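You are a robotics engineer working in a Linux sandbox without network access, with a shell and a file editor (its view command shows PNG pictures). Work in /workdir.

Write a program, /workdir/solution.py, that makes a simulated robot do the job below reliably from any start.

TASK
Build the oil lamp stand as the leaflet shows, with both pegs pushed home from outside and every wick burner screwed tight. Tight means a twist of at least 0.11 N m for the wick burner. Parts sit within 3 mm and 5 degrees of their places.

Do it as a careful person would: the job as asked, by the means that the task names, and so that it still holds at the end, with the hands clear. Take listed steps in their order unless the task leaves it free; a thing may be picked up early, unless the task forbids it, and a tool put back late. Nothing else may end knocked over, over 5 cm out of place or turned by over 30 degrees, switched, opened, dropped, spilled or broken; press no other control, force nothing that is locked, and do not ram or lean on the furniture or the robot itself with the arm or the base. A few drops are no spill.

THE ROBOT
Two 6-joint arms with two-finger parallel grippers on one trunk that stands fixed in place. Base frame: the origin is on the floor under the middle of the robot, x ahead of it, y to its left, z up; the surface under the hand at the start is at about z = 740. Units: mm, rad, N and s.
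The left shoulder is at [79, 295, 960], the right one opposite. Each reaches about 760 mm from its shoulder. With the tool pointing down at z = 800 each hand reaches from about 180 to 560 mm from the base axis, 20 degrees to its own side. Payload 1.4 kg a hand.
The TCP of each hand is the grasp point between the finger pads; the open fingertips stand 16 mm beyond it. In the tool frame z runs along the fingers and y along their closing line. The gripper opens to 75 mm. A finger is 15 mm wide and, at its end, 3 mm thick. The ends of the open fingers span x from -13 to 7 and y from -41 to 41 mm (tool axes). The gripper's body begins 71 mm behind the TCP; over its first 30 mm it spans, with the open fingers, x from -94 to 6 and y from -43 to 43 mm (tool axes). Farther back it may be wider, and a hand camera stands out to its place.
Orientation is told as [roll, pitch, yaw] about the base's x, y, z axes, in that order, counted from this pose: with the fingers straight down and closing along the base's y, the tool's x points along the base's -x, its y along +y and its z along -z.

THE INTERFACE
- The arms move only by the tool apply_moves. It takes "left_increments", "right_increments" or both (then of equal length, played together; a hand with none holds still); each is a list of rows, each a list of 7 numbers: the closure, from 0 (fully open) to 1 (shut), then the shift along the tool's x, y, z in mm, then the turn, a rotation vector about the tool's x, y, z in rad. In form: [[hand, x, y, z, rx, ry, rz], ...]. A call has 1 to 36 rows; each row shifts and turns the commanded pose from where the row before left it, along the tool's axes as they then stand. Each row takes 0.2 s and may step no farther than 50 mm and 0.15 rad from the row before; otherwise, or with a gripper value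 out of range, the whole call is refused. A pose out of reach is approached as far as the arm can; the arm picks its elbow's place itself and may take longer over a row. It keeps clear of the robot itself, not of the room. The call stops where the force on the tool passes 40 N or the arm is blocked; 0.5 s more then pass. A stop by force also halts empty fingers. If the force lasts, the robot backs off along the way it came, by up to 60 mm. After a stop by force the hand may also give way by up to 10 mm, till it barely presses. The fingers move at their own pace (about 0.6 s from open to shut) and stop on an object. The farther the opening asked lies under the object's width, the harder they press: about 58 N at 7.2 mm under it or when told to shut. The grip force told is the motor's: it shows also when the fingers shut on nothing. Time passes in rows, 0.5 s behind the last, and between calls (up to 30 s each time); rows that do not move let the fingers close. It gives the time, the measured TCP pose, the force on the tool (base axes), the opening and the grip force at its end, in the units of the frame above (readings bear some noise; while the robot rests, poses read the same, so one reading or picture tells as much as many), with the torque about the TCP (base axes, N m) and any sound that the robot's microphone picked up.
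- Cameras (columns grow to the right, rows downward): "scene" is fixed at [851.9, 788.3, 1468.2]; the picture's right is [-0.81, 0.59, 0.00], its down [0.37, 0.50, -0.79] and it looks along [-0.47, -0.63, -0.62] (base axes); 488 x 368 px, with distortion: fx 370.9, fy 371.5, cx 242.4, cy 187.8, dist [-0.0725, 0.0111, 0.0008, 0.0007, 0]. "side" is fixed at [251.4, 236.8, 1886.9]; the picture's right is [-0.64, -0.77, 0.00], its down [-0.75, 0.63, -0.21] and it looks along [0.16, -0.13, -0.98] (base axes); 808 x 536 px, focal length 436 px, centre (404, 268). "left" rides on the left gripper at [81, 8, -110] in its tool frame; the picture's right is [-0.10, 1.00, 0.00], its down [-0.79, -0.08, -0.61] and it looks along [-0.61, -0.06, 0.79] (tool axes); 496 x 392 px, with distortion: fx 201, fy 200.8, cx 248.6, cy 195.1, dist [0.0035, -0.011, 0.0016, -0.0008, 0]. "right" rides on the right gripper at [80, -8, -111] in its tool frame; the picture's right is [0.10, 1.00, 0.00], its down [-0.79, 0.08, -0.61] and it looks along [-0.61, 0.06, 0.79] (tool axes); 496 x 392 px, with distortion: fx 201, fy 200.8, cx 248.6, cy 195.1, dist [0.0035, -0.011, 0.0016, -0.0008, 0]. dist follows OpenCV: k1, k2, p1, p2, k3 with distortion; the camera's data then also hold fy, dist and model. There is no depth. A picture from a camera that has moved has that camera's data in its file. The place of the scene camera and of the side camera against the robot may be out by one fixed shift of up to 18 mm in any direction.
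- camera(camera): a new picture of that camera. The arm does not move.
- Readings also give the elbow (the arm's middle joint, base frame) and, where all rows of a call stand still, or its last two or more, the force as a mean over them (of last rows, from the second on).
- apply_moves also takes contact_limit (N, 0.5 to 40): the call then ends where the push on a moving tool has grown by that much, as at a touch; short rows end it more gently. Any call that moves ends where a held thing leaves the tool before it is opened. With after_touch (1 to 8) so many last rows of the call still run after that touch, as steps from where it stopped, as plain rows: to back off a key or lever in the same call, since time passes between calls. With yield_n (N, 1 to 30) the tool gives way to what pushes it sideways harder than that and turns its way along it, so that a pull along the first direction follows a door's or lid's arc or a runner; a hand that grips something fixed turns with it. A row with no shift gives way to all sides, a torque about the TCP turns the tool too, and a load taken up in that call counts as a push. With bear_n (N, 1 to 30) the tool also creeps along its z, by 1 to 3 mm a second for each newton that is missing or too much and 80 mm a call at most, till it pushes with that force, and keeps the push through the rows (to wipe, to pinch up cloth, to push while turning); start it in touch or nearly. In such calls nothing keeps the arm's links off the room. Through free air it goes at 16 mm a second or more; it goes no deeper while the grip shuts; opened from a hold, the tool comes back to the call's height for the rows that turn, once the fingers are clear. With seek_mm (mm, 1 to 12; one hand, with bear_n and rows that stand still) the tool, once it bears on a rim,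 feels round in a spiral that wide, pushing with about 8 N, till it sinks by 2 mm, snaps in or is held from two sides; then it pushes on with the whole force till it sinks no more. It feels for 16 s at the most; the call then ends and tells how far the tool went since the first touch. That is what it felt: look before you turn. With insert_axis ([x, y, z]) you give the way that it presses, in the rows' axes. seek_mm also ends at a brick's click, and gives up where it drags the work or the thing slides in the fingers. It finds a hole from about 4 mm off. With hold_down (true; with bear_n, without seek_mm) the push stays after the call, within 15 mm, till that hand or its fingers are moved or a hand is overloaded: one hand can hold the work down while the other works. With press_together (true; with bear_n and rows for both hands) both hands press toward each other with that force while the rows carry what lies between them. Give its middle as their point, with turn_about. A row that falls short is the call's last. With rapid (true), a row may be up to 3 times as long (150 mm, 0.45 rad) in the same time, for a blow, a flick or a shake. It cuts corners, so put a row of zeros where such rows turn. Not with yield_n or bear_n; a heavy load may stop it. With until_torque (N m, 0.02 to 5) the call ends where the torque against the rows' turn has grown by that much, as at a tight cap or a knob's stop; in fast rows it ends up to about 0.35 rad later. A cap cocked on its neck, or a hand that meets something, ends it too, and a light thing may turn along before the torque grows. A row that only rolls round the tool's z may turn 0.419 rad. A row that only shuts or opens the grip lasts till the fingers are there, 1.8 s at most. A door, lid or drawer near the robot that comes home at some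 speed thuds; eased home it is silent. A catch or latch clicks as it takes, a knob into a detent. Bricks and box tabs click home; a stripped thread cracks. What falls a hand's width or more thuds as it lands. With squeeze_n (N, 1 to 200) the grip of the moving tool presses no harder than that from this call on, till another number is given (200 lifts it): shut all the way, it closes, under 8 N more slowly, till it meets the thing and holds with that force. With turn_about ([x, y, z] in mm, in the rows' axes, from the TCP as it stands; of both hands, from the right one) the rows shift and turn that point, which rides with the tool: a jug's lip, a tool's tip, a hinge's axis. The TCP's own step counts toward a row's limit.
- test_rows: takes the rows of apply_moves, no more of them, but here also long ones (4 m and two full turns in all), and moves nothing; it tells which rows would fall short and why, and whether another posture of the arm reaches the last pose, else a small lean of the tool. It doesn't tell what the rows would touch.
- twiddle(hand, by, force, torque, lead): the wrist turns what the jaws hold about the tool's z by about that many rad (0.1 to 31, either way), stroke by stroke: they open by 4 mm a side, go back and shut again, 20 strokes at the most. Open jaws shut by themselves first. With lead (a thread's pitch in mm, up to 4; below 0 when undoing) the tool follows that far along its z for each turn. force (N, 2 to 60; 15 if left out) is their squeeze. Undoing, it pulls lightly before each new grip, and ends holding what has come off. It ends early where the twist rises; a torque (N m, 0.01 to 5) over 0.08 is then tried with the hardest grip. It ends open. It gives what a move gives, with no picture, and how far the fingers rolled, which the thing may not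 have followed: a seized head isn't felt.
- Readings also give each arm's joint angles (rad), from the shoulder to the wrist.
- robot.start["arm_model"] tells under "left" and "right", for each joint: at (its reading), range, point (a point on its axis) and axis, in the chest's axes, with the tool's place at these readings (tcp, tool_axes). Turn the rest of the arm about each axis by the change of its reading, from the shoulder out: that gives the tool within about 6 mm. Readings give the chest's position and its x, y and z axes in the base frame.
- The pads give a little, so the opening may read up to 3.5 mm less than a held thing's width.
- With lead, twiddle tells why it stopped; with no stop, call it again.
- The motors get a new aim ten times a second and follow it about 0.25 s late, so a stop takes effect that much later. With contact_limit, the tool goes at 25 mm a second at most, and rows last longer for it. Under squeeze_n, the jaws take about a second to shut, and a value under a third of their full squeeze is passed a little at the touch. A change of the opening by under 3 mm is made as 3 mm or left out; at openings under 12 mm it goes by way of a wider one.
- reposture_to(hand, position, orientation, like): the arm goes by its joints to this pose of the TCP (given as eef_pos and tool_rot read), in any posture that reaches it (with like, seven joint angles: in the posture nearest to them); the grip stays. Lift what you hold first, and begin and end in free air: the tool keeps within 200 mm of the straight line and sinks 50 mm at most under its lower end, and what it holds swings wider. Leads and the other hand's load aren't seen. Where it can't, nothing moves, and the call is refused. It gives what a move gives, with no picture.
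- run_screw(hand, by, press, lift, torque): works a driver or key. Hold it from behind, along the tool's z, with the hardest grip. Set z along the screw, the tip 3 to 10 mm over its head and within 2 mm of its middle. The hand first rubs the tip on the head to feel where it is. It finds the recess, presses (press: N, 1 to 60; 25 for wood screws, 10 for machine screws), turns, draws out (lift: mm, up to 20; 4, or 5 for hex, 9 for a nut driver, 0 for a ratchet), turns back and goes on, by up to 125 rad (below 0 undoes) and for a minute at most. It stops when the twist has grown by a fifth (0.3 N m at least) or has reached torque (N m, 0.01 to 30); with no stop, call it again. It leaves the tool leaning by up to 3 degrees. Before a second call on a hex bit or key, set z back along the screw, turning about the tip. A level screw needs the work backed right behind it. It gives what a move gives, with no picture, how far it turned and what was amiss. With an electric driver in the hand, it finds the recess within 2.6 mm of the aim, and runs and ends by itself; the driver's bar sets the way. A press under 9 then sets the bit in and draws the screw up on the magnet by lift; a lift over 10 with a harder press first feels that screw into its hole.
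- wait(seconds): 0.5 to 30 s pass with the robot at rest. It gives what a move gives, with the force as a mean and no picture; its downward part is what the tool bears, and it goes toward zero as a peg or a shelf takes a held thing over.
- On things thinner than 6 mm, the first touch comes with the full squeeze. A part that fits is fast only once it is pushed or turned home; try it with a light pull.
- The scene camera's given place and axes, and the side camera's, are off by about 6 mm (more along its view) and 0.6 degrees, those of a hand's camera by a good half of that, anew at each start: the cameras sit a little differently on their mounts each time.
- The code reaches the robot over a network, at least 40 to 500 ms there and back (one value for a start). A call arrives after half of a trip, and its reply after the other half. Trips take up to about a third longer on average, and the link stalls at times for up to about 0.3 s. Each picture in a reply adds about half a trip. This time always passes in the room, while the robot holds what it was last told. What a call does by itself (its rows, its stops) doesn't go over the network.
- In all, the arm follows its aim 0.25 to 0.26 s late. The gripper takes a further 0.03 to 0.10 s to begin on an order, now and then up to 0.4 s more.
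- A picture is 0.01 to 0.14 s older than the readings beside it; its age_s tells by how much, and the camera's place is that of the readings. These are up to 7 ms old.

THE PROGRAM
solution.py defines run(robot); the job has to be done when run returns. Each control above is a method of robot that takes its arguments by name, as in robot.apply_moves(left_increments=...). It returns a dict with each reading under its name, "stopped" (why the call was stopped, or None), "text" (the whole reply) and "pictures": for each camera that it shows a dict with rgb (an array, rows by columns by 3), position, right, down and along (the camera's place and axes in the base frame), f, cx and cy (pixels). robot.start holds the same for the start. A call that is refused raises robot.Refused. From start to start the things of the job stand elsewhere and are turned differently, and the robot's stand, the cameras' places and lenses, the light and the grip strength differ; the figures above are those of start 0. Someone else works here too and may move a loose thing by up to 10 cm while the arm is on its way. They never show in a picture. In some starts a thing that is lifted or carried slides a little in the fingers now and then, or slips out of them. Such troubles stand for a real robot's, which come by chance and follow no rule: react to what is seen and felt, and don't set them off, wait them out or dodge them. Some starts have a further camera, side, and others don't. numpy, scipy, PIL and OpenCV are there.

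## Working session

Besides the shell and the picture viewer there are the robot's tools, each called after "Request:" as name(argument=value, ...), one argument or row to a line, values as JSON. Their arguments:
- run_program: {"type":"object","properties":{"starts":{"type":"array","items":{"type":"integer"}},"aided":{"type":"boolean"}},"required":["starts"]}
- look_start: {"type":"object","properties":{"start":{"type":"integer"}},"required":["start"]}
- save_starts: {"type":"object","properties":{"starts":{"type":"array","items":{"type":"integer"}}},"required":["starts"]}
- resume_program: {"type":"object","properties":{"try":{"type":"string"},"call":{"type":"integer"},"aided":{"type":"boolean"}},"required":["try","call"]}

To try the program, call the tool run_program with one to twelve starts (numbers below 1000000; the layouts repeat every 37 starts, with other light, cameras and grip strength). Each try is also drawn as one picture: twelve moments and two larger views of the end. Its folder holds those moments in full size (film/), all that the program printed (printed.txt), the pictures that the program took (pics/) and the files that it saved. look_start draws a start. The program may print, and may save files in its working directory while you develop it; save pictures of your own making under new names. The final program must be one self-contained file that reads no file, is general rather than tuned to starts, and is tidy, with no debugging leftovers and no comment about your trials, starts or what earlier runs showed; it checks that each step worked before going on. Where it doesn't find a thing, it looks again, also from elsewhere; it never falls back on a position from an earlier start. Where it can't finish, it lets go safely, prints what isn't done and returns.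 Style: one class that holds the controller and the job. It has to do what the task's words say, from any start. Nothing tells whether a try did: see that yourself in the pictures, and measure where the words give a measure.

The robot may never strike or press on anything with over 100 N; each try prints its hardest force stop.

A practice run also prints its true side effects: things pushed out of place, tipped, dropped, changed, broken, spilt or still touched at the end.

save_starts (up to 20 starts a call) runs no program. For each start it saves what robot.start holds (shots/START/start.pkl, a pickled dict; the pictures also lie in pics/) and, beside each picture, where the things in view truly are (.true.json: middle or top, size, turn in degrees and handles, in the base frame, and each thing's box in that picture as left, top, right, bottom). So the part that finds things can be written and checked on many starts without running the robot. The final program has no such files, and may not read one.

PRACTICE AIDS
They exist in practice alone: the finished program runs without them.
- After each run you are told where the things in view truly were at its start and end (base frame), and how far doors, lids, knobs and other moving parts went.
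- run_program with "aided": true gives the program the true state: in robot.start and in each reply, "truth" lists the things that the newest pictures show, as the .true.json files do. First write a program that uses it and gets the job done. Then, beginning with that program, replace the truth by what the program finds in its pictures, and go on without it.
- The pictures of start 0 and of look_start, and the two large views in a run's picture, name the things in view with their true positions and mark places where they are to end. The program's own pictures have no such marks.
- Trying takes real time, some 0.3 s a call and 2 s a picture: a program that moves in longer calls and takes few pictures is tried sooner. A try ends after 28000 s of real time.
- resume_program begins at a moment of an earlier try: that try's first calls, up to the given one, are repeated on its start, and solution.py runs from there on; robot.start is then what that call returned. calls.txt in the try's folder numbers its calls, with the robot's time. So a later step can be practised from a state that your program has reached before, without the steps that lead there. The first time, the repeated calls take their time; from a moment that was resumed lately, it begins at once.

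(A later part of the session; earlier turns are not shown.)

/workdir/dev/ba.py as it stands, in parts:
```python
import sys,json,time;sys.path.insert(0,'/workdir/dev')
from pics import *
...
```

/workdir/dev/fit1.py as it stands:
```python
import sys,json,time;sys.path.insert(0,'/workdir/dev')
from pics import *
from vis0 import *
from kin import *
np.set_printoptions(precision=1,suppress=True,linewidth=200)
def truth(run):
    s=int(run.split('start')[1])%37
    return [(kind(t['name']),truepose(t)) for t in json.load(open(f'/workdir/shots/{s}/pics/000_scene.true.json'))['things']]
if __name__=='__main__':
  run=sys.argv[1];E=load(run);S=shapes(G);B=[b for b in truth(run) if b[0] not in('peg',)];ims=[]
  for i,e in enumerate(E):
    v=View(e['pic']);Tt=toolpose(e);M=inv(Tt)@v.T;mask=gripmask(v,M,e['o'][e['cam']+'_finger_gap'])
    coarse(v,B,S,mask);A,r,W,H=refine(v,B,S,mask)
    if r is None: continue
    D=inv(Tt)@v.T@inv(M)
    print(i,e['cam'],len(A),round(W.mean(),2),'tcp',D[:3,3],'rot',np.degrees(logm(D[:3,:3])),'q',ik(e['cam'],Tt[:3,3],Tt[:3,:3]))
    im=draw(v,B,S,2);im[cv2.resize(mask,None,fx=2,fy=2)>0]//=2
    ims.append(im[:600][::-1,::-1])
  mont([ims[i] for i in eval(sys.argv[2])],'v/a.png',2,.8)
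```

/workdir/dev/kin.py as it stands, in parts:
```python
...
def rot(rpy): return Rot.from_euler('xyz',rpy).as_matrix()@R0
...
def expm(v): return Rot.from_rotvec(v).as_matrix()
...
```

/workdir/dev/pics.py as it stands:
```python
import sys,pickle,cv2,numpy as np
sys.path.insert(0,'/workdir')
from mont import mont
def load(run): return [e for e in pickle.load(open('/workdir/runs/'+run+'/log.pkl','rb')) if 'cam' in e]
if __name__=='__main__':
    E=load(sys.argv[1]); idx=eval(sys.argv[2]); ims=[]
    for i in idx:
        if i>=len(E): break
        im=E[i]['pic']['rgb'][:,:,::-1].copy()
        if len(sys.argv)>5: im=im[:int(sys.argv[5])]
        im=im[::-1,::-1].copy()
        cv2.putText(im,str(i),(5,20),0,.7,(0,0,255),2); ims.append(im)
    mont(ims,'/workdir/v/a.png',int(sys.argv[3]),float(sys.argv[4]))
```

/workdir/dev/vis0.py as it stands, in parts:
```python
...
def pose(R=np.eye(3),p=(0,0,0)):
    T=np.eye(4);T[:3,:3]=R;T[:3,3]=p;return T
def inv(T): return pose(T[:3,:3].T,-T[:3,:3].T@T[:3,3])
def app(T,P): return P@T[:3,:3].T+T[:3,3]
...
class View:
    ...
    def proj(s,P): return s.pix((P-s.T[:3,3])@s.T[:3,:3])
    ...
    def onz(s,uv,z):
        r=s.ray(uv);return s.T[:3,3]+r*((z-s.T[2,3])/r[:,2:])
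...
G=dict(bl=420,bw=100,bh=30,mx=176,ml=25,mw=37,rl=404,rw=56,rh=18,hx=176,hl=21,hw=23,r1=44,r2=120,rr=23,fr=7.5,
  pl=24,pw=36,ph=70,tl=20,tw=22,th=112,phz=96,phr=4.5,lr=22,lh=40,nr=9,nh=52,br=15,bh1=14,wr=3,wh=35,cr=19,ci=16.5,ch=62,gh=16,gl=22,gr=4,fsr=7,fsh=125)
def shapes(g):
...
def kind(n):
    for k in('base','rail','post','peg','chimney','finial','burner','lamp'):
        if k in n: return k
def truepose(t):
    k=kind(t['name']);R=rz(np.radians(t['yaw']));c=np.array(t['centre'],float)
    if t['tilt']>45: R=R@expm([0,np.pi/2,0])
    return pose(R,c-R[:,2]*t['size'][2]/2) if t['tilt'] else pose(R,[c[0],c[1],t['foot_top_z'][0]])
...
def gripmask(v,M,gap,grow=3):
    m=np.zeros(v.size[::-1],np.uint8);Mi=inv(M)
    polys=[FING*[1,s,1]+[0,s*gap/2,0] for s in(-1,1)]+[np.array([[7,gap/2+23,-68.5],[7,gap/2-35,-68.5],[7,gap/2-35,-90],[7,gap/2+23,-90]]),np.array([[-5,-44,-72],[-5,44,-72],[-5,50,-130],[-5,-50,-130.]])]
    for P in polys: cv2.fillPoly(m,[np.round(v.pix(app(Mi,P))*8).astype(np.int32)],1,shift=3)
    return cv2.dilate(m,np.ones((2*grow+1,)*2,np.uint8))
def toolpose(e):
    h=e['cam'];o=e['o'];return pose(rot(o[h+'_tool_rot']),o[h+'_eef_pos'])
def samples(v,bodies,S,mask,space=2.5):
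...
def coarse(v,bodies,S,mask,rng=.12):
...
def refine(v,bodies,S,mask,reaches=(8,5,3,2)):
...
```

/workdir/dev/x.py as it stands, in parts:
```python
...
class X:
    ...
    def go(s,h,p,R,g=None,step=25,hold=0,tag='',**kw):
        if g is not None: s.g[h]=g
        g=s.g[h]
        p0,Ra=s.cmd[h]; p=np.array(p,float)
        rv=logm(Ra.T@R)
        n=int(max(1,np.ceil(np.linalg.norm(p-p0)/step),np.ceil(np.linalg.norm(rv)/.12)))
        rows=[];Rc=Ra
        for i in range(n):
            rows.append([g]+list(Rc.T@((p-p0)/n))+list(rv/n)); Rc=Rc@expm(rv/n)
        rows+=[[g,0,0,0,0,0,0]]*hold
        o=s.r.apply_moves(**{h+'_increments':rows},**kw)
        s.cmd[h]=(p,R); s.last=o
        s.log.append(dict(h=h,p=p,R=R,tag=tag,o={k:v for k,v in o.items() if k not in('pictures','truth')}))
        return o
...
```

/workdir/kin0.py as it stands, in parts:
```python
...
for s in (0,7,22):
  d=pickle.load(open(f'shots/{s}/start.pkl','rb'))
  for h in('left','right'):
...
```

```bash
cd /workdir
cat > dev/col.py <<'E'
import sys,json,time,pickle;sys.path.insert(0,'/workdir/dev')
from vis0 import *
from kin import *
G.update(mx=178,hx=178,r1=48,r2=125,bh1=13.6,lh=41,phz=98)
S=shapes(G)
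def corners(T,s):
    k,c,h=s
    if k: a=np.arange(20)*np.pi/10;P=np.r_[np.c_[np.cos(a),np.sin(a),a*0+1],np.c_[np.cos(a),np.sin(a),a*0-1]]
    else: P=np.array([[x,y,z] for x in(-1,1) for y in(-1,1) for z in(-1,1)])
    return app(T,c+P*h)
D=[]
for s in range(37):
    d=pickle.load(open(f'shots/{s}/start.pkl','rb'));Tr=json.load(open(f'shots/{s}/pics/000_scene.true.json'))['things']
    B=[(kind(t['name']),truepose(t)) for t in Tr]
    for j,t in enumerate(Tr):
        if B[j][0]=='peg': B[j]=('peg',B[j][1]@pose(expm([0,np.pi,0]),[0,0,52]))
    for h in('left','right'):
        v=View(d['pictures'][h]);Tt=pose(rot(d[h+'_tool_rot']),d[h+'_eef_pos']);M=inv(Tt)@v.T;mask=gripmask(v,M,75,4)
        coarse(v,B,S,mask);A,r,W,H=refine(v,B,S,mask)
        if r is None or W.mean()<.2: print('bad',s,h);continue
        lab=np.zeros(mask.shape,np.uint8);uu,vv=np.meshgrid(np.arange(496),np.arange(392));P=v.onz(np.c_[uu.ravel(),vv.ravel()],740).reshape(392,496,3)
        lab[(P[...,0]>B[1][1][0,3]-130)&(P[...,0]<B[0][1][0,3]+150)&(np.abs(P[...,1]-B[0][1][1,3])<450)&(vv<300)]=1
        names=['none','table','base','rail','post','peg','green','yellow','chimney','finial','burner']
        for j in np.argsort([-np.linalg.norm(T[:3,3]-v.T[:3,3])-1000*(k in('base','rail')) for k,T in B]):
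            k,T=B[j];n=Tr[j]['name'].split()[0] if k=='lamp' else k
            sol=S[k].solids or [(1,np.array([0,0,31]),np.array([19,19,31]))]
            m=np.zeros_like(lab);m0=m.copy()
            for i,so in enumerate(sol):
                C=corners(T,so)
                if ((C-v.T[:3,3])@v.T[:3,2]).min()<30: continue
                cv2.fillConvexPoly(m if i==0 else m0,cv2.convexHull(np.round(v.proj(C)*8).astype(np.int32)),1,shift=3)
            lab[cv2.dilate(m|m0,np.ones((5,5)))>0]=0
            if k in('lamp','burner'): m&=1-m0
            lab[cv2.erode(m,np.ones((3,3)))>0]=names.index(n)
        lab[mask>0]=0
        D.append(dict(s=s,h=h,img=v.img,lab=lab,T=v.T,grip=np.median(v.img[365:390,220:290].reshape(-1,3),0)))
pickle.dump([{**d,'img':d['img'].astype(np.float16)} for d in D],open('dev/col.pkl','wb'))
E
python3 dev/col.py; cat > dev/col2.py <<'E'
import pickle,numpy as np,cv2
np.set_printoptions(precision=2,suppress=True,linewidth=200)
D=pickle.load(open('dev/col.pkl','rb'));names=['none','table','base','rail','post','peg','green','yellow','chimney','finial','burner']
F={n:[] for n in names};tb=[]
for d in D:
    L=np.log(d['img'].astype(np.float32)+10);f=np.stack([L[...,0]-L[...,1],L[...,2]-L[...,1],L.mean(2)],-1);t=np.median(f[d['lab']==1],0);tb.append(np.r_[t,d['grip']])
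    for i,n in enumerate(names):
        x=f[d['lab']==i]-t
        if i and len(x): F[n].append(x[np.random.randint(len(x),size=min(len(x),3000 if i==1 else 300))])
print(np.percentile(tb,[0,10,50,90,100],axis=0))
im=np.full((700,1500,3),255,np.uint8);cols=[0,(255,0,0),(0,0,120),(0,200,255),(0,0,255),(0,130,255),(0,160,0),(0,230,230),(200,0,200),(0,0,0),(100,130,0)]
for i,n in enumerate(names):
    if not i: continue
    x=np.concatenate(F[n]);print(n,len(x),np.percentile(x,[2,16,50,84,98],axis=0).T.tolist().__repr__() if 0 else np.percentile(x,[2,16,50,84,98],axis=0).T.ravel())
    for a,b,l in x[np.random.randint(len(x),size=6000 if i==1 else 1500)]:
        cv2.circle(im,(int(400+a*300),int(100-b*300)),1,cols[i],-1);cv2.circle(im,(int(1250+l*250),int(100-(b-a*.7)*270)),1,cols[i],-1)
cv2.imwrite('v/a.png',im)
E
python3 dev/col2.py
```

```text
[[-0.24 -0.25  4.41 35.54 36.35 19.51]
 [-0.2   0.06  4.52 38.87 38.67 36.21]
 [-0.15  0.09  4.66 48.26 46.77 42.28]
 [-0.1   0.14  4.79 57.3  57.25 54.04]
 [ 0.49  0.18  5.02 81.04 77.59 74.39]]
table 222000 [-0.03 -0.02  0.    0.02  0.25 -0.4  -0.06 -0.    0.01  0.03 -0.71 -0.39 -0.    0.14  0.32]
base 22200 [ 0.32  0.5   0.55  0.58  0.63 -0.65 -0.58 -0.52 -0.42 -0.18 -1.21 -0.64 -0.38 -0.19 -0.03]
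rail 22200 [ 0.3   0.36  0.39  0.43  0.51 -0.86 -0.65 -0.6  -0.55 -0.37 -1.   -0.26  0.14  0.33  0.49]
post 18560 [ 0.21  0.41  0.53  0.58  0.62 -0.64 -0.56 -0.44 -0.28 -0.13 -1.18 -0.97 -0.78 -0.55 -0.27]
peg 18233 [ 0.02  0.14  0.35  0.4   0.44 -0.71 -0.62 -0.5  -0.16 -0.   -1.28 -0.66 -0.16  0.25  0.43]
green 20720 [-0.92 -0.8  -0.6  -0.36 -0.13 -0.67 -0.61 -0.52 -0.36 -0.16 -1.2  -0.96 -0.64 -0.37 -0.13]
yellow 18816 [ 0.2   0.31  0.35  0.37  0.39 -1.61 -1.41 -1.1  -0.78 -0.34 -0.8  -0.48 -0.19  0.08  0.29]
chimney 22200 [ 0.03  0.13  0.2   0.31  0.4  -0.62 -0.44 -0.32 -0.16 -0.04 -0.58 -0.4  -0.26 -0.1   0.06]
finial 12717 [ 0.15  0.39  0.52  0.57  0.6  -0.62 -0.55 -0.46 -0.28 -0.1  -1.06 -0.85 -0.68 -0.5  -0.28]
burner 9993 [ 0.13  0.23  0.37  0.43  0.45 -1.36 -1.24 -0.99 -0.6  -0.25 -1.41 -0.83 -0.43 -0.02  0.73]
```

View /workdir/v/a.png

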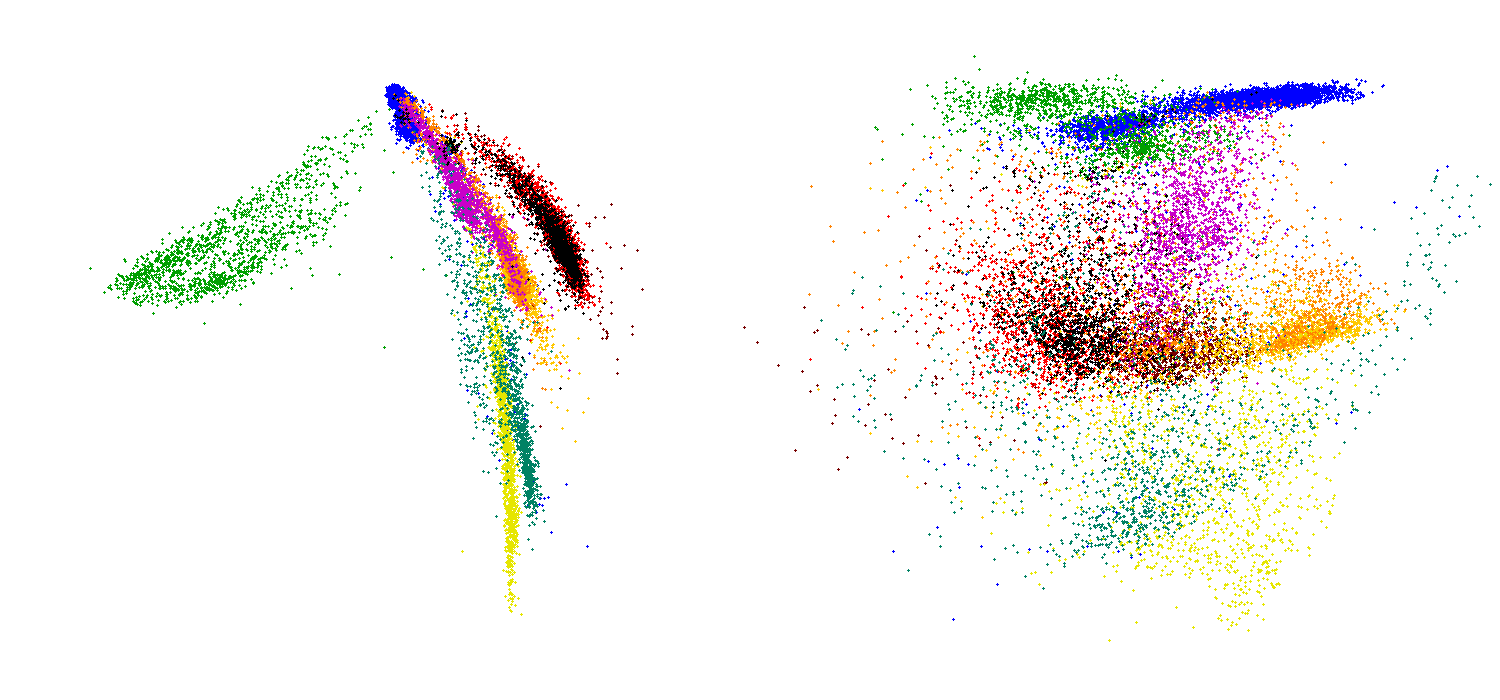

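```bash
cd /workdir; ls; ls dev runs; cat dev/kin.py; cat dev/x.py
```

```text
dev
kin0.py
mont.py
pics
runs
shots
solution.py
st.py
start0
v
dev:
__pycache__
ba.py
cal.py
cal2.py
col.pkl
col.py
col2.py
fit1.py
kin.py
kp.py
pics.py
show.py
tri.py
vis0.py
x.py

runs:
003_start22
004_start0
005_start0
005_start1
005_start37
006_start1
007_start15
007_start2
007_start35
import numpy as np
from scipy.spatial.transform import Rotation as Rot
R0=np.diag([-1.,1.,-1.])
def rot(rpy): return Rot.from_euler('xyz',rpy).as_matrix()@R0
def rpy(R): return Rot.from_matrix(R@R0).as_euler('xyz')
def expm(v): return Rot.from_rotvec(v).as_matrix()
def logm(R): return Rot.from_matrix(R).as_rotvec()
SG={'left':1.,'right':-1.}
QH=np.array([0,0,np.pi/2,np.pi/2,np.pi/2,0])
LO=np.array([-2.583,-1.536,.035,-1.536,.035,-2.059]);HI=np.array([3.019,2.059,3.054,1.536,3.107,2.059])
def q6(q7): return np.delete(np.array(q7,float),2)
def fk(h,q,full=False):
    s=SG[h]
    P=np.array([[60,300*s,919],[80,300*s,960],[80,300*s,1224],[325,300*s,1284],[325,300*s,1210],[325,300*s,1174.7]],float)
    A=np.array([[0,0,-s],[0,1,0],[0,1,0],[0,1,0],[s,0,0],[0,0,s]],float)
    R=np.eye(3);t=np.zeros(3);ps=[];ax=[]
    for j in range(6):
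        ps.append(R@P[j]+t);ax.append(R@A[j])
        Rj=expm(A[j]*(q[j]-QH[j])); t=t+R@(P[j]-Rj@P[j]); R=R@Rj
    p=R@np.array([281,300*s,1043.7])+t
    if full: return p,R@R0,np.array(ps),np.array(ax)
    return p,R@R0
def jac(h,q):
    p,R,ps,ax=fk(h,q,True)
    return np.r_[np.cross(ax,p-ps).T,ax.T]
def ik(h,p,R):
    s=SG[h]
    W=p+R@np.array([-44,0,-166.3])
    d=W-np.array([60,300*s,960]); a=np.arctan2(d[1],d[0])
    M=expm([0,0,-a])@R@R0   # = Ry(phi) Rx(s*(q6-pi/2)) Rz(s*q7)
    phi,b,c=Rot.from_matrix(M).as_euler('YXZ')
    r=np.hypot(d[0],d[1])-20+74*np.sin(phi); z=d[2]+74*np.cos(phi)
    L1=264;L2=np.hypot(245,60);D=np.hypot(r,z)
    ce=(D*D-L1*L1-L2*L2)/(2*L1*L2)
    if abs(ce)>1: return None
    e=np.arccos(ce)
    q2=np.arctan2(r,z)-np.arctan2(L2*np.sin(e),L1+L2*ce)
    q4=e-np.arctan2(245,60)+np.pi/2
    q5=phi-q2-q4+np.pi
    return np.array([-s*a,q2,q4,q5,s*b+np.pi/2,s*c])
def ok(q,m=0): return q is not None and (q>LO+m).all() and (q<HI-m).all()
if __name__=='__main__':
    import pickle
    np.set_printoptions(precision=4,suppress=True)
    d=pickle.load(open('shots/0/start.pkl','rb'))
    for h in SG:
        q=q6(d['arm_model'][h]['at']);p,R=fk(h,q);print(p,rpy(R),d[h+'_eef_pos'],d[h+'_tool_rot'],q,ik(h,p,R))
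    for th in (0,15,30,45,55,65):
        for z in (760,800,850,900,950,1000):
            rs=[r for r in range(0,800,5) if ok(ik('left',np.array([60.+r,300,z]),rot([0,-np.radians(th),0])),.03)]
            print((th,z,rs[0],rs[-1]) if rs else None,end=' ')
        print()
import numpy as np, os, time, pickle, sys
from kin import *
class X:
    def __init__(s,r):
        s.r=r; s.last=r.start; s.log=[]
        s.cmd={h:(np.array(r.start[h+'_eef_pos']),rot(r.start[h+'_tool_rot'])) for h in('left','right')}
        s.g={'left':0,'right':0}
    def meas(s,h): return np.array(s.last[h+'_eef_pos']),rot(s.last[h+'_tool_rot'])
    def go(s,h,p,R,g=None,step=25,hold=0,tag='',**kw):
        if g is not None: s.g[h]=g
        g=s.g[h]
        p0,Ra=s.cmd[h]; p=np.array(p,float)
        rv=logm(Ra.T@R)
        n=int(max(1,np.ceil(np.linalg.norm(p-p0)/step),np.ceil(np.linalg.norm(rv)/.12)))
        rows=[];Rc=Ra
        for i in range(n):
            rows.append([g]+list(Rc.T@((p-p0)/n))+list(rv/n)); Rc=Rc@expm(rv/n)
        rows+=[[g,0,0,0,0,0,0]]*hold
        o=s.r.apply_moves(**{h+'_increments':rows},**kw)
        s.cmd[h]=(p,R); s.last=o
        s.log.append(dict(h=h,p=p,R=R,tag=tag,o={k:v for k,v in o.items() if k not in('pictures','truth')}))
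        return o
    def cam(s,c,tag=''):
        o=s.r.camera(camera=c); s.log.append(dict(cam=c,tag=tag,pic=o['pictures'][c],truth=o.get('truth'),o={k:v for k,v in s.last.items() if k not in('pictures','truth')})); return o
    def save(s): pickle.dump(s.log,open('log.pkl','wb'))
    def jgo(s,h,p,R,g=None,step=30,hold=2,tag='',**kw):
        if g is not None: s.g[h]=g
        g=s.g[h]
        p0,Ra=s.cmd[h];q0=ik(h,p0,Ra);q1=ik(h,np.array(p,float),R)
        if not ok(q1,.01): print('unreachable',h,p,rpy(R),q1); return None
        n=int(max(1,np.ceil(np.linalg.norm(p-p0)/step),np.ceil(np.abs(q1-q0).sum()/.13)))
        rows=[]
        for i in range(1,n+1):
            pi,Ri=fk(h,q0+(q1-q0)*i/n); rows.append([g]+list(Ra.T@(pi-p0))+list(logm(Ra.T@Ri))); p0,Ra=pi,Ri
        rows+=[[g,0,0,0,0,0,0]]*hold
        for i in range(0,len(rows),36):
            o=s.r.apply_moves(**{h+'_increments':rows[i:i+36]},**kw)
        s.cmd[h]=(p0,Ra); s.last=o
        if o['stopped'] or np.linalg.norm(o[h+'_eef_pos']-p0)>20: print('off',h,p0,o[h+'_eef_pos'],o['stopped'])
        s.log.append(dict(h=h,p=p0,R=Ra,tag=tag,o={k:v for k,v in o.items() if k not in('pictures','truth')}))
        return o
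def hr(head,tilt): return expm([0,0,np.radians(head)])@rot([0,-np.radians(tilt),0])
```

```bash
cd /workdir; cat dev/vis0.py; cat dev/cal2.py; cat mont.py
```

```text
import numpy as np,cv2
from kin import expm,logm
def pose(R=np.eye(3),p=(0,0,0)):
    T=np.eye(4);T[:3,:3]=R;T[:3,3]=p;return T
def inv(T): return pose(T[:3,:3].T,-T[:3,:3].T@T[:3,3])
def app(T,P): return P@T[:3,:3].T+T[:3,3]
def nudge(T,x): return pose(expm(x[3:])@T[:3,:3],T[:3,3]+x[:3])
def unit(v): return v/np.maximum(np.linalg.norm(v,axis=-1,keepdims=True),1e-9)
def rz(a): return expm([0,0,a])
class View:
    def __init__(s,pic):
        s.rgb=pic['rgb'];s.img=cv2.GaussianBlur(pic['rgb'].astype(np.float32),(0,0),.6)
        s.f=np.array([pic['f'],pic.get('fy',pic['f'])]);s.c=np.array([pic['cx'],pic['cy']]);s.d=np.array(pic.get('dist',[0]*5),float)
        R=np.c_[pic['right'],pic['down'],pic['along']];u,_,v=np.linalg.svd(R)
        s.T=pose(u@v,pic['position']);s.T0=s.T.copy();s.size=np.array(s.rgb.shape[1::-1])
    def pix(s,C):
        z=np.maximum(C[...,2],1e-3);x=np.clip(C[...,0]/z,-1.8,1.8);y=np.clip(C[...,1]/z,-1.8,1.8);r=np.minimum(x*x+y*y,3.3)
        k1,k2,p1,p2,k3=s.d;k=1+r*(k1+r*(k2+r*k3))
        return np.stack([x*k+2*p1*x*y+p2*(r+2*x*x),y*k+p1*(r+2*y*y)+2*p2*x*y],-1)*s.f+s.c
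    def proj(s,P): return s.pix((P-s.T[:3,3])@s.T[:3,:3])
    def ray(s,uv):
        K=np.array([[s.f[0],0,s.c[0]],[0,s.f[1],s.c[1]],[0,0,1]])
        x=cv2.undistortPoints(np.array(uv,float).reshape(-1,1,2),K,s.d)[:,0]
        return np.c_[x,np.ones(len(x))]@s.T[:3,:3].T
    def onz(s,uv,z):
        r=s.ray(uv);return s.T[:3,3]+r*((z-s.T[2,3])/r[:,2:])
    def at(s,img,uv):
        uv=np.asarray(uv,np.float32);sh=uv.shape[:-1];m=uv.reshape(sh[0],-1,2)
        return cv2.remap(img,m,None,cv2.INTER_LINEAR,borderMode=cv2.BORDER_REPLICATE).reshape(sh+img.shape[2:])
class Shape:
    def __init__(s): s.rows=[];s.solids=[];s.limbs=[]
    def line(s,a,b,n1,n2,kind=0):
        a=np.array(a,float);b=np.array(b,float);L=np.linalg.norm(b-a);n=max(2,int(L/2))
        for t in (np.arange(n)+.5)/n*(L-2)/L+1/L: s.rows.append(np.r_[a+t*(b-a),(b-a)/L,n1,n2,kind])
    def box(s,x,y,z0,z1,foot=True):
        h=np.array([x/2,y/2,(z1-z0)/2]);c=np.array([0,0,(z0+z1)/2]);I=np.eye(3)
        s.solids.append((0,c,h))
        for k in range(3):
            i,j=(k+1)%3,(k+2)%3
            for a in(-1,1):
                for b in(-1,1):
                    m=c+a*h[i]*I[i]+b*h[j]*I[j]
                    if not foot and k<2 and m[2]<c[2]: continue
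                    s.line(m-h[k]*I[k],m+h[k]*I[k],a*I[i],b*I[j])
        return s
    def slot(s,cx,x,y,z):
        for a in(-1,1):
            s.line([cx+a*x/2,-y/2,z],[cx+a*x/2,y/2,z],[0,0,1],[a,0,0],1)
            s.line([cx-x/2,a*y/2,z],[cx+x/2,a*y/2,z],[0,0,1],[0,a,0],1)
        return s
    def ring(s,c,r,up,kind=0,R=np.eye(3),slope=0):
        n=int(max(16,r*3.2))
        for a in np.arange(n)*2*np.pi/n:
            e=R@[np.cos(a),np.sin(a),0];s.rows.append(np.r_[c+r*e,np.cross(R[:,2],e),unit(up*R[:,2]+slope*e),e,kind])
        return s
    def cyl(s,r,z0,z1,foot=True,solid=True,slope=0):
        if solid: s.solids.append((1,np.array([0,0,(z0+z1)/2]),np.array([r,r,(z1-z0)/2])))
        s.limbs.append((r,z0,z1));s.ring(np.array([0,0,z1]),r,1,slope=slope)
        if foot: s.ring(np.array([0,0,z0]),r,-1)
        return s
    def edges(s,eye):
        """points, tangents, outward directions, kinds (0 outline,1 rim of hole,2 crease), ids"""
        A=np.array(s.rows);v=unit(eye-A[:,:3]);a=(v*A[:,6:9]).sum(1);b=(v*A[:,9:12]).sum(1);k=A[:,12].copy()
        out=np.where(k[:,None]==1,-A[:,9:12],A[:,6:9]+A[:,9:12])
        keep=np.where(k==1,a>.15,np.maximum(a,b)>0.02)
        crease=(k==0)&(a>0)&(b>0);k[crease]=2
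        keep&=~(crease&(np.minimum(a,b)<.12))
        E=[np.c_[A[:,:6],out,k,np.arange(len(A))][keep]]
        d=np.hypot(*eye[:2]);n0=len(A)
        for r,z0,z1 in s.limbs:
            z=np.arange(z0+1,z1-.5,2.)
            for sg in(-1,1):
                if d>r*1.2:
                    a=np.arctan2(eye[1],eye[0])+sg*np.arccos(r/d);e=np.array([np.cos(a),np.sin(a),0])
                    E.append(np.c_[r*e+z[:,None]*[0,0,1],np.tile(np.r_[0,0,1,e,0],(len(z),1)),n0+np.arange(len(z))])
                n0+=len(z)
        return np.concatenate(E)
def hidden(eye,P,solids,shrink=.4):
    out=np.zeros(len(P),bool)
    for T,(kind,c,h) in solids:
        o=(P-T[:3,3])@T[:3,:3]-c;d=(eye-P)@T[:3,:3];d=np.where(np.abs(d)<1e-9,1e-9,d);h=h-shrink
        t1=(-h-o)/d;t2=(h-o)/d;lo=np.minimum(t1,t2);hi=np.maximum(t1,t2)
        if kind:
            a=(d[:,:2]**2).sum(1);b=(o[:,:2]*d[:,:2]).sum(1)/a;q=b*b-((o[:,:2]**2).sum(1)-h[0]**2)/a
            r=np.sqrt(np.maximum(q,0));l=np.maximum(lo[:,2],-b-r);u=np.where(q>0,np.minimum(hi[:,2],-b+r),-1)
        else: l=lo.max(1);u=hi.min(1)
        out|=(u>np.maximum(l,0))&(l<1)
    return out
G=dict(bl=420,bw=100,bh=30,mx=176,ml=25,mw=37,rl=404,rw=56,rh=18,hx=176,hl=21,hw=23,r1=44,r2=120,rr=23,fr=7.5,
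  pl=24,pw=36,ph=70,tl=20,tw=22,th=112,phz=96,phr=4.5,lr=22,lh=40,nr=9,nh=52,br=15,bh1=14,wr=3,wh=35,cr=19,ci=16.5,ch=62,gh=16,gl=22,gr=4,fsr=7,fsh=125)
def shapes(g):
    S={};z=np.array([0,0,1.])
    S['base']=Shape().box(g['bl'],g['bw'],0,g['bh']).slot(g['mx'],g['ml'],g['mw'],g['bh']).slot(-g['mx'],g['ml'],g['mw'],g['bh'])
    r=S['rail']=Shape().box(g['rl'],g['rw'],0,g['rh']).slot(g['hx'],g['hl'],g['hw'],g['rh']).slot(-g['hx'],g['hl'],g['hw'],g['rh'])
    for x in(-g['r2'],-g['r1'],g['r1'],g['r2']): r.ring(np.array([x,0,g['rh']]),g['rr'],1,1)
    r.ring(z*g['rh'],g['fr'],1,1)
    p=S['post']=Shape().box(g['pl'],g['pw'],0,g['ph']).box(g['tl'],g['tw'],g['ph'],g['th'],False)
    for a in(-1,1): p.ring(np.array([a*g['tl']/2,0,g['phz']]),g['phr'],1,1,expm([0,a*np.pi/2,0]))
    S['lamp']=Shape().cyl(g['lr'],0,g['lh']).cyl(g['nr'],g['lh'],g['nh'],False)
    S['burner']=Shape().cyl(g['br'],0,g['bh1'],slope=.3).cyl(g['wr'],20,g['wh'],False)
    S['chimney']=Shape().cyl(g['cr'],0,g['ch'],solid=False).ring(z*g['ch'],g['ci'],1,1)
    S['peg']=Shape().box(g['gh'],g['gh'],52-g['gl'],52).cyl(g['gr'],0,52-g['gl'])
    S['finial']=Shape().cyl(g['fsr'],0,g['fsh'])
    return S
def kind(n):
    for k in('base','rail','post','peg','chimney','finial','burner','lamp'):
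        if k in n: return k
def truepose(t):
    k=kind(t['name']);R=rz(np.radians(t['yaw']));c=np.array(t['centre'],float)
    if t['tilt']>45: R=R@expm([0,np.pi/2,0])
    return pose(R,c-R[:,2]*t['size'][2]/2) if t['tilt'] else pose(R,[c[0],c[1],t['foot_top_z'][0]])
def draw(v,bodies,S,scale=3,extra=None):
    im=cv2.resize(v.rgb[:,:,::-1],None,fx=scale,fy=scale,interpolation=cv2.INTER_CUBIC)
    sol=[(T,s) for k,T in bodies for s in S[k].solids]
    for k,T in bodies:
        E=S[k].edges(app(inv(T),v.T[:3,3]));P=app(T,E[:,:3]);m=~hidden(v.T[:3,3],P,sol)&(((P-v.T[:3,3])@v.T[:3,2])>10)
        for u,kk in zip(v.proj(P[m]),E[m,9]): cv2.circle(im,tuple(((u+.5)*scale-.5).round().astype(int)),1 if scale>2 else 0,[(0,255,0),(255,255,0),(255,0,255)][int(kk)],-1)
    return im
from kin import rot
FING=np.array([[-75,0,-85],[-38,0,-38],[-18,0,-4.7],[-7,0,8.3],[6,0,9],[6,2,9],[3,7,-13],[6,23.3,-56],[7,23.3,-68],[6,23.3,-76],[-50,23,-85.]])
def gripmask(v,M,gap,grow=3):
    m=np.zeros(v.size[::-1],np.uint8);Mi=inv(M)
    polys=[FING*[1,s,1]+[0,s*gap/2,0] for s in(-1,1)]+[np.array([[7,gap/2+23,-68.5],[7,gap/2-35,-68.5],[7,gap/2-35,-90],[7,gap/2+23,-90]]),np.array([[-5,-44,-72],[-5,44,-72],[-5,50,-130],[-5,-50,-130.]])]
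    for P in polys: cv2.fillPoly(m,[np.round(v.pix(app(Mi,P))*8).astype(np.int32)],1,shift=3)
    return cv2.dilate(m,np.ones((2*grow+1,)*2,np.uint8))
def toolpose(e):
    h=e['cam'];o=e['o'];return pose(rot(o[h+'_tool_rot']),o[h+'_eef_pos'])
def samples(v,bodies,S,mask,space=2.5):
    sol=[(T,s) for k,T in bodies for s in S[k].solids];out=[];eye=v.T[:3,3]
    for j,(k,T) in enumerate(bodies):
        E=S[k].edges(app(inv(T),eye));P=app(T,E[:,:3]);z=(P-eye)@v.T[:3,2];u=v.proj(P)
        m=(z>30)&(u>4).all(1)&(u<v.size-5).all(1);E,P,u=E[m],P[m],u[m]
        if not len(E): continue
        t=v.proj(P+E[:,3:6]@T[:3,:3].T*.2)-u;ln=np.linalg.norm(t,axis=1)*10;n=unit(t)@[[0,1],[-1,0]]
        n*=np.sign(((v.proj(P+E[:,6:9]@T[:3,:3].T*.2)-u)*n).sum(1)+1e-12)[:,None]
        c=np.floor(np.cumsum(np.minimum(ln/space,1)));m=np.r_[True,np.diff(c)>0]
        m&=mask[u[:,1].round().astype(int),u[:,0].round().astype(int)]==0
        A=np.c_[E[:,:3],u,n,E[:,9:11],np.full(len(E),j)][m];P=P[m]
        out.append(A[~hidden(eye,P,sol)])
    return np.concatenate(out) if out else np.zeros((0,10))
def grad(v,P,n):
    return np.stack([((v.proj(P+.05*e)-v.proj(P-.05*e))*n).sum(1)*10 for e in np.eye(3)],1)
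def warm(v):
    L=np.log(v.img+10);b=L[...,2]-L[...,1];a=L[...,0]-L[...,1]
    return np.clip((-b-.1)/.15,0,1).astype(np.float32)
def coarse(v,bodies,S,mask,rng=.12):
    W=cv2.GaussianBlur(warm(v),(0,0),1.2)
    for it,(st,K,off) in enumerate(((.015,int(rng/.015),4),(.006,3,2.5))):
        A=samples(v,bodies,S,mask,7);A=A[A[:,7]==0]
        if len(A)<10: return
        Ts=np.array([T for k,T in bodies])[A[:,9].astype(int)];P=np.einsum('nij,nj->ni',Ts[:,:3,:3],A[:,:3])+Ts[:,:3,3]
        C=app(inv(v.T),P);u=A[:,3:5];piv=np.array([0,0,130.])
        J=np.stack([(v.pix(C+np.cross(e*1e-3,C))-u)*1e3 for e in np.eye(3)],-1)
        g=np.arange(-K,K+1)*st;X=np.stack(np.meshgrid(g,g,g),-1).reshape(-1,3)
        U=u+np.einsum('nij,kj->kni',J,X)
        sc=(v.at(W,U-off*A[:,5:7])-v.at(W,U+off*A[:,5:7])).mean(1)-(X**2).sum(1)*2
        v.T=v.T@pose(expm(-X[sc.argmax()]))
def match(v,A,reach):
    s=np.arange(-reach-2,reach+3);u=A[:,3:5];n=A[:,5:7];t=n@[[0,1],[-1,0]]
    pr=sum(v.at(v.img,u[:,None]+s[:,None]*n[:,None]+k*t[:,None]) for k in(-1,0,1))/3
    d=pr[:,2:]-pr[:,:-2];g=np.linalg.norm(d,axis=2)
    c=g[:,1:-1];pk=(c>=g[:,:-2])&(c>g[:,2:]);s=s[2:-2]
    L=np.log(pr+10);b=L[...,2]-L[...,1];db=b[:,4:]-b[:,:-4]
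    w=np.where(A[:,7:8]==0,np.clip(.4+db*4,.3,1.5),np.where(A[:,7:8]==1,np.where(d.sum(2)[:,1:-1]<0,1,.1),1))
    sc=pk*c/(c+15)*w*np.exp(-.5*(s/(reach*.7))**2)*(c>6)
    i=sc.argmax(1);r=np.arange(len(i));a,b,c=g[r,i],g[r,i+1],g[r,i+2]
    return s[i]+.5*(a-c)/np.minimum(a-2*b+c,-1e-6),np.where(sc[r,i]>0,b/(b+15),0)
def world(A,bodies):
    Ts=np.array([T for k,T in bodies])[A[:,9].astype(int)];return np.einsum('nij,nj->ni',Ts[:,:3,:3],A[:,:3])+Ts[:,:3,3]
def refine(v,bodies,S,mask,reaches=(8,5,3,2)):
    for reach in reaches:
        A=samples(v,bodies,S,mask)
        if len(A)<20: return A,None,None,None
        d,w=match(v,A,reach);P=world(A,bodies);g=grad(v,P,A[:,5:7]);J=-np.c_[g,np.cross(P-v.T[:3,3],g)]
        x=np.zeros(6);x0=np.r_[v.T[:3,3]-v.T0[:3,3],logm(v.T[:3,:3]@v.T0[:3,:3].T)];L=np.diag(1/np.array([10,10,10,.07,.07,.07])**2)*10
        for it in range(8):
            r=d-J@x;W=w/(1+(r/(reach/4 if it>3 else reach/2))**2)**2;H=J.T@(J*W[:,None]);x=np.linalg.solve(H+L,J.T@(W*d)-L@x0)
        v.T=nudge(v.T,x)
    return A,r,W,H
from cal import *
def rfit(A,y,lam=1e-3):
    n=len(A);k=A[0].shape[0];A=np.concatenate(A);y=np.concatenate(y);w=np.ones(len(y))
    for it in range(4):
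        Hi=np.linalg.inv(A.T@(A*w[:,None])+np.eye(A.shape[1])*lam);x=Hi@A.T@(w*y);r=(y-A@x)
        lev=np.einsum('ij,jk,ik->i',A,Hi,A)*w;loo=(r/(1-lev)).reshape(-1,k)
        w=np.repeat(1/(1+(r.reshape(-1,k)**2).mean(1)/(3*np.median(r**2))/2),k)
    return x,np.median(np.abs(loo))*1.48,loo
if __name__=='__main__':
  for run in('007_start2','007_start15','007_start35'):
    for h in SG:
        V,M=data(run,h);V=V[2:];print(run,h,'meas sd',np.median([np.sqrt(np.diag(np.linalg.inv(v['H'])))*.5 for v in V],0)*[1,1,1,1e3,1e3,1e3])
        for name in('off','off+base','off+mount+base','off+mount+base+comp','off+mount+base+sign','off+mount+base+gain','off+mount+base+comp+sign','off+mount+base+comp+sign+gain'):
            A=[];y=[];A2=[];y2=[]
            for v in V:
                R=v['Tt'][:3,:3];J=v['J'];c=[J/1000]
                if 'mount' in name: c.append(np.block([[R,0*R],[0*R,R/1000]]))
                if 'comp' in name: c.append((J*v['tau'])[:,1:5]/1000)
                if 'sign' in name: c.append((J*np.tanh(v['tau']/.02))[:,3:]/1000)
                if 'gain' in name: c.append((J*(v['q']-QH))/1000)
                if 'base' in name: p=v['Tt'][:3,3]-[60,300*SG[h],960];c.append(np.block([[np.eye(3),np.cross(np.eye(3),p).T/1000],[0*R,np.eye(3)/1000]]))
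                c=np.hstack(c);A.append(c[3:]*1000);y.append(v['d'][3:]*1000);A2.append(c[:3]);y2.append(v['d'][:3])
            x,s,_=rfit(A,y);x2,s2,_=rfit(A2,y2,1e-4)
            print('   %-30s rot %.1f mrad pos %.2f'%(name,s,s2),(x.round().astype(int).tolist(),x2.round().astype(int).tolist()) if name=='off+mount+base' else '')
import sys,cv2,numpy as np
def mont(files,out,cols=2,scale=1.0,crop=None):
    ims=[]
    for f in files:
        im=cv2.imread(f) if isinstance(f,str) else f
        if crop: im=im[crop[1]:crop[3],crop[0]:crop[2]]
        if scale!=1: im=cv2.resize(im,None,fx=scale,fy=scale,interpolation=cv2.INTER_CUBIC if scale>1 else cv2.INTER_AREA)
        ims.append(im)
    h=max(i.shape[0] for i in ims); w=max(i.shape[1] for i in ims)
    rows=(len(ims)+cols-1)//cols
    M=np.zeros((rows*h,cols*w,3),np.uint8)
    for k,i in enumerate(ims):
        M[(k//cols)*h:(k//cols)*h+i.shape[0],(k%cols)*w:(k%cols)*w+i.shape[1]]=i
    cv2.imwrite(out,M)
if __name__=='__main__':
    mont(sys.argv[4:],sys.argv[1],int(sys.argv[2]),float(sys.argv[3]))
```

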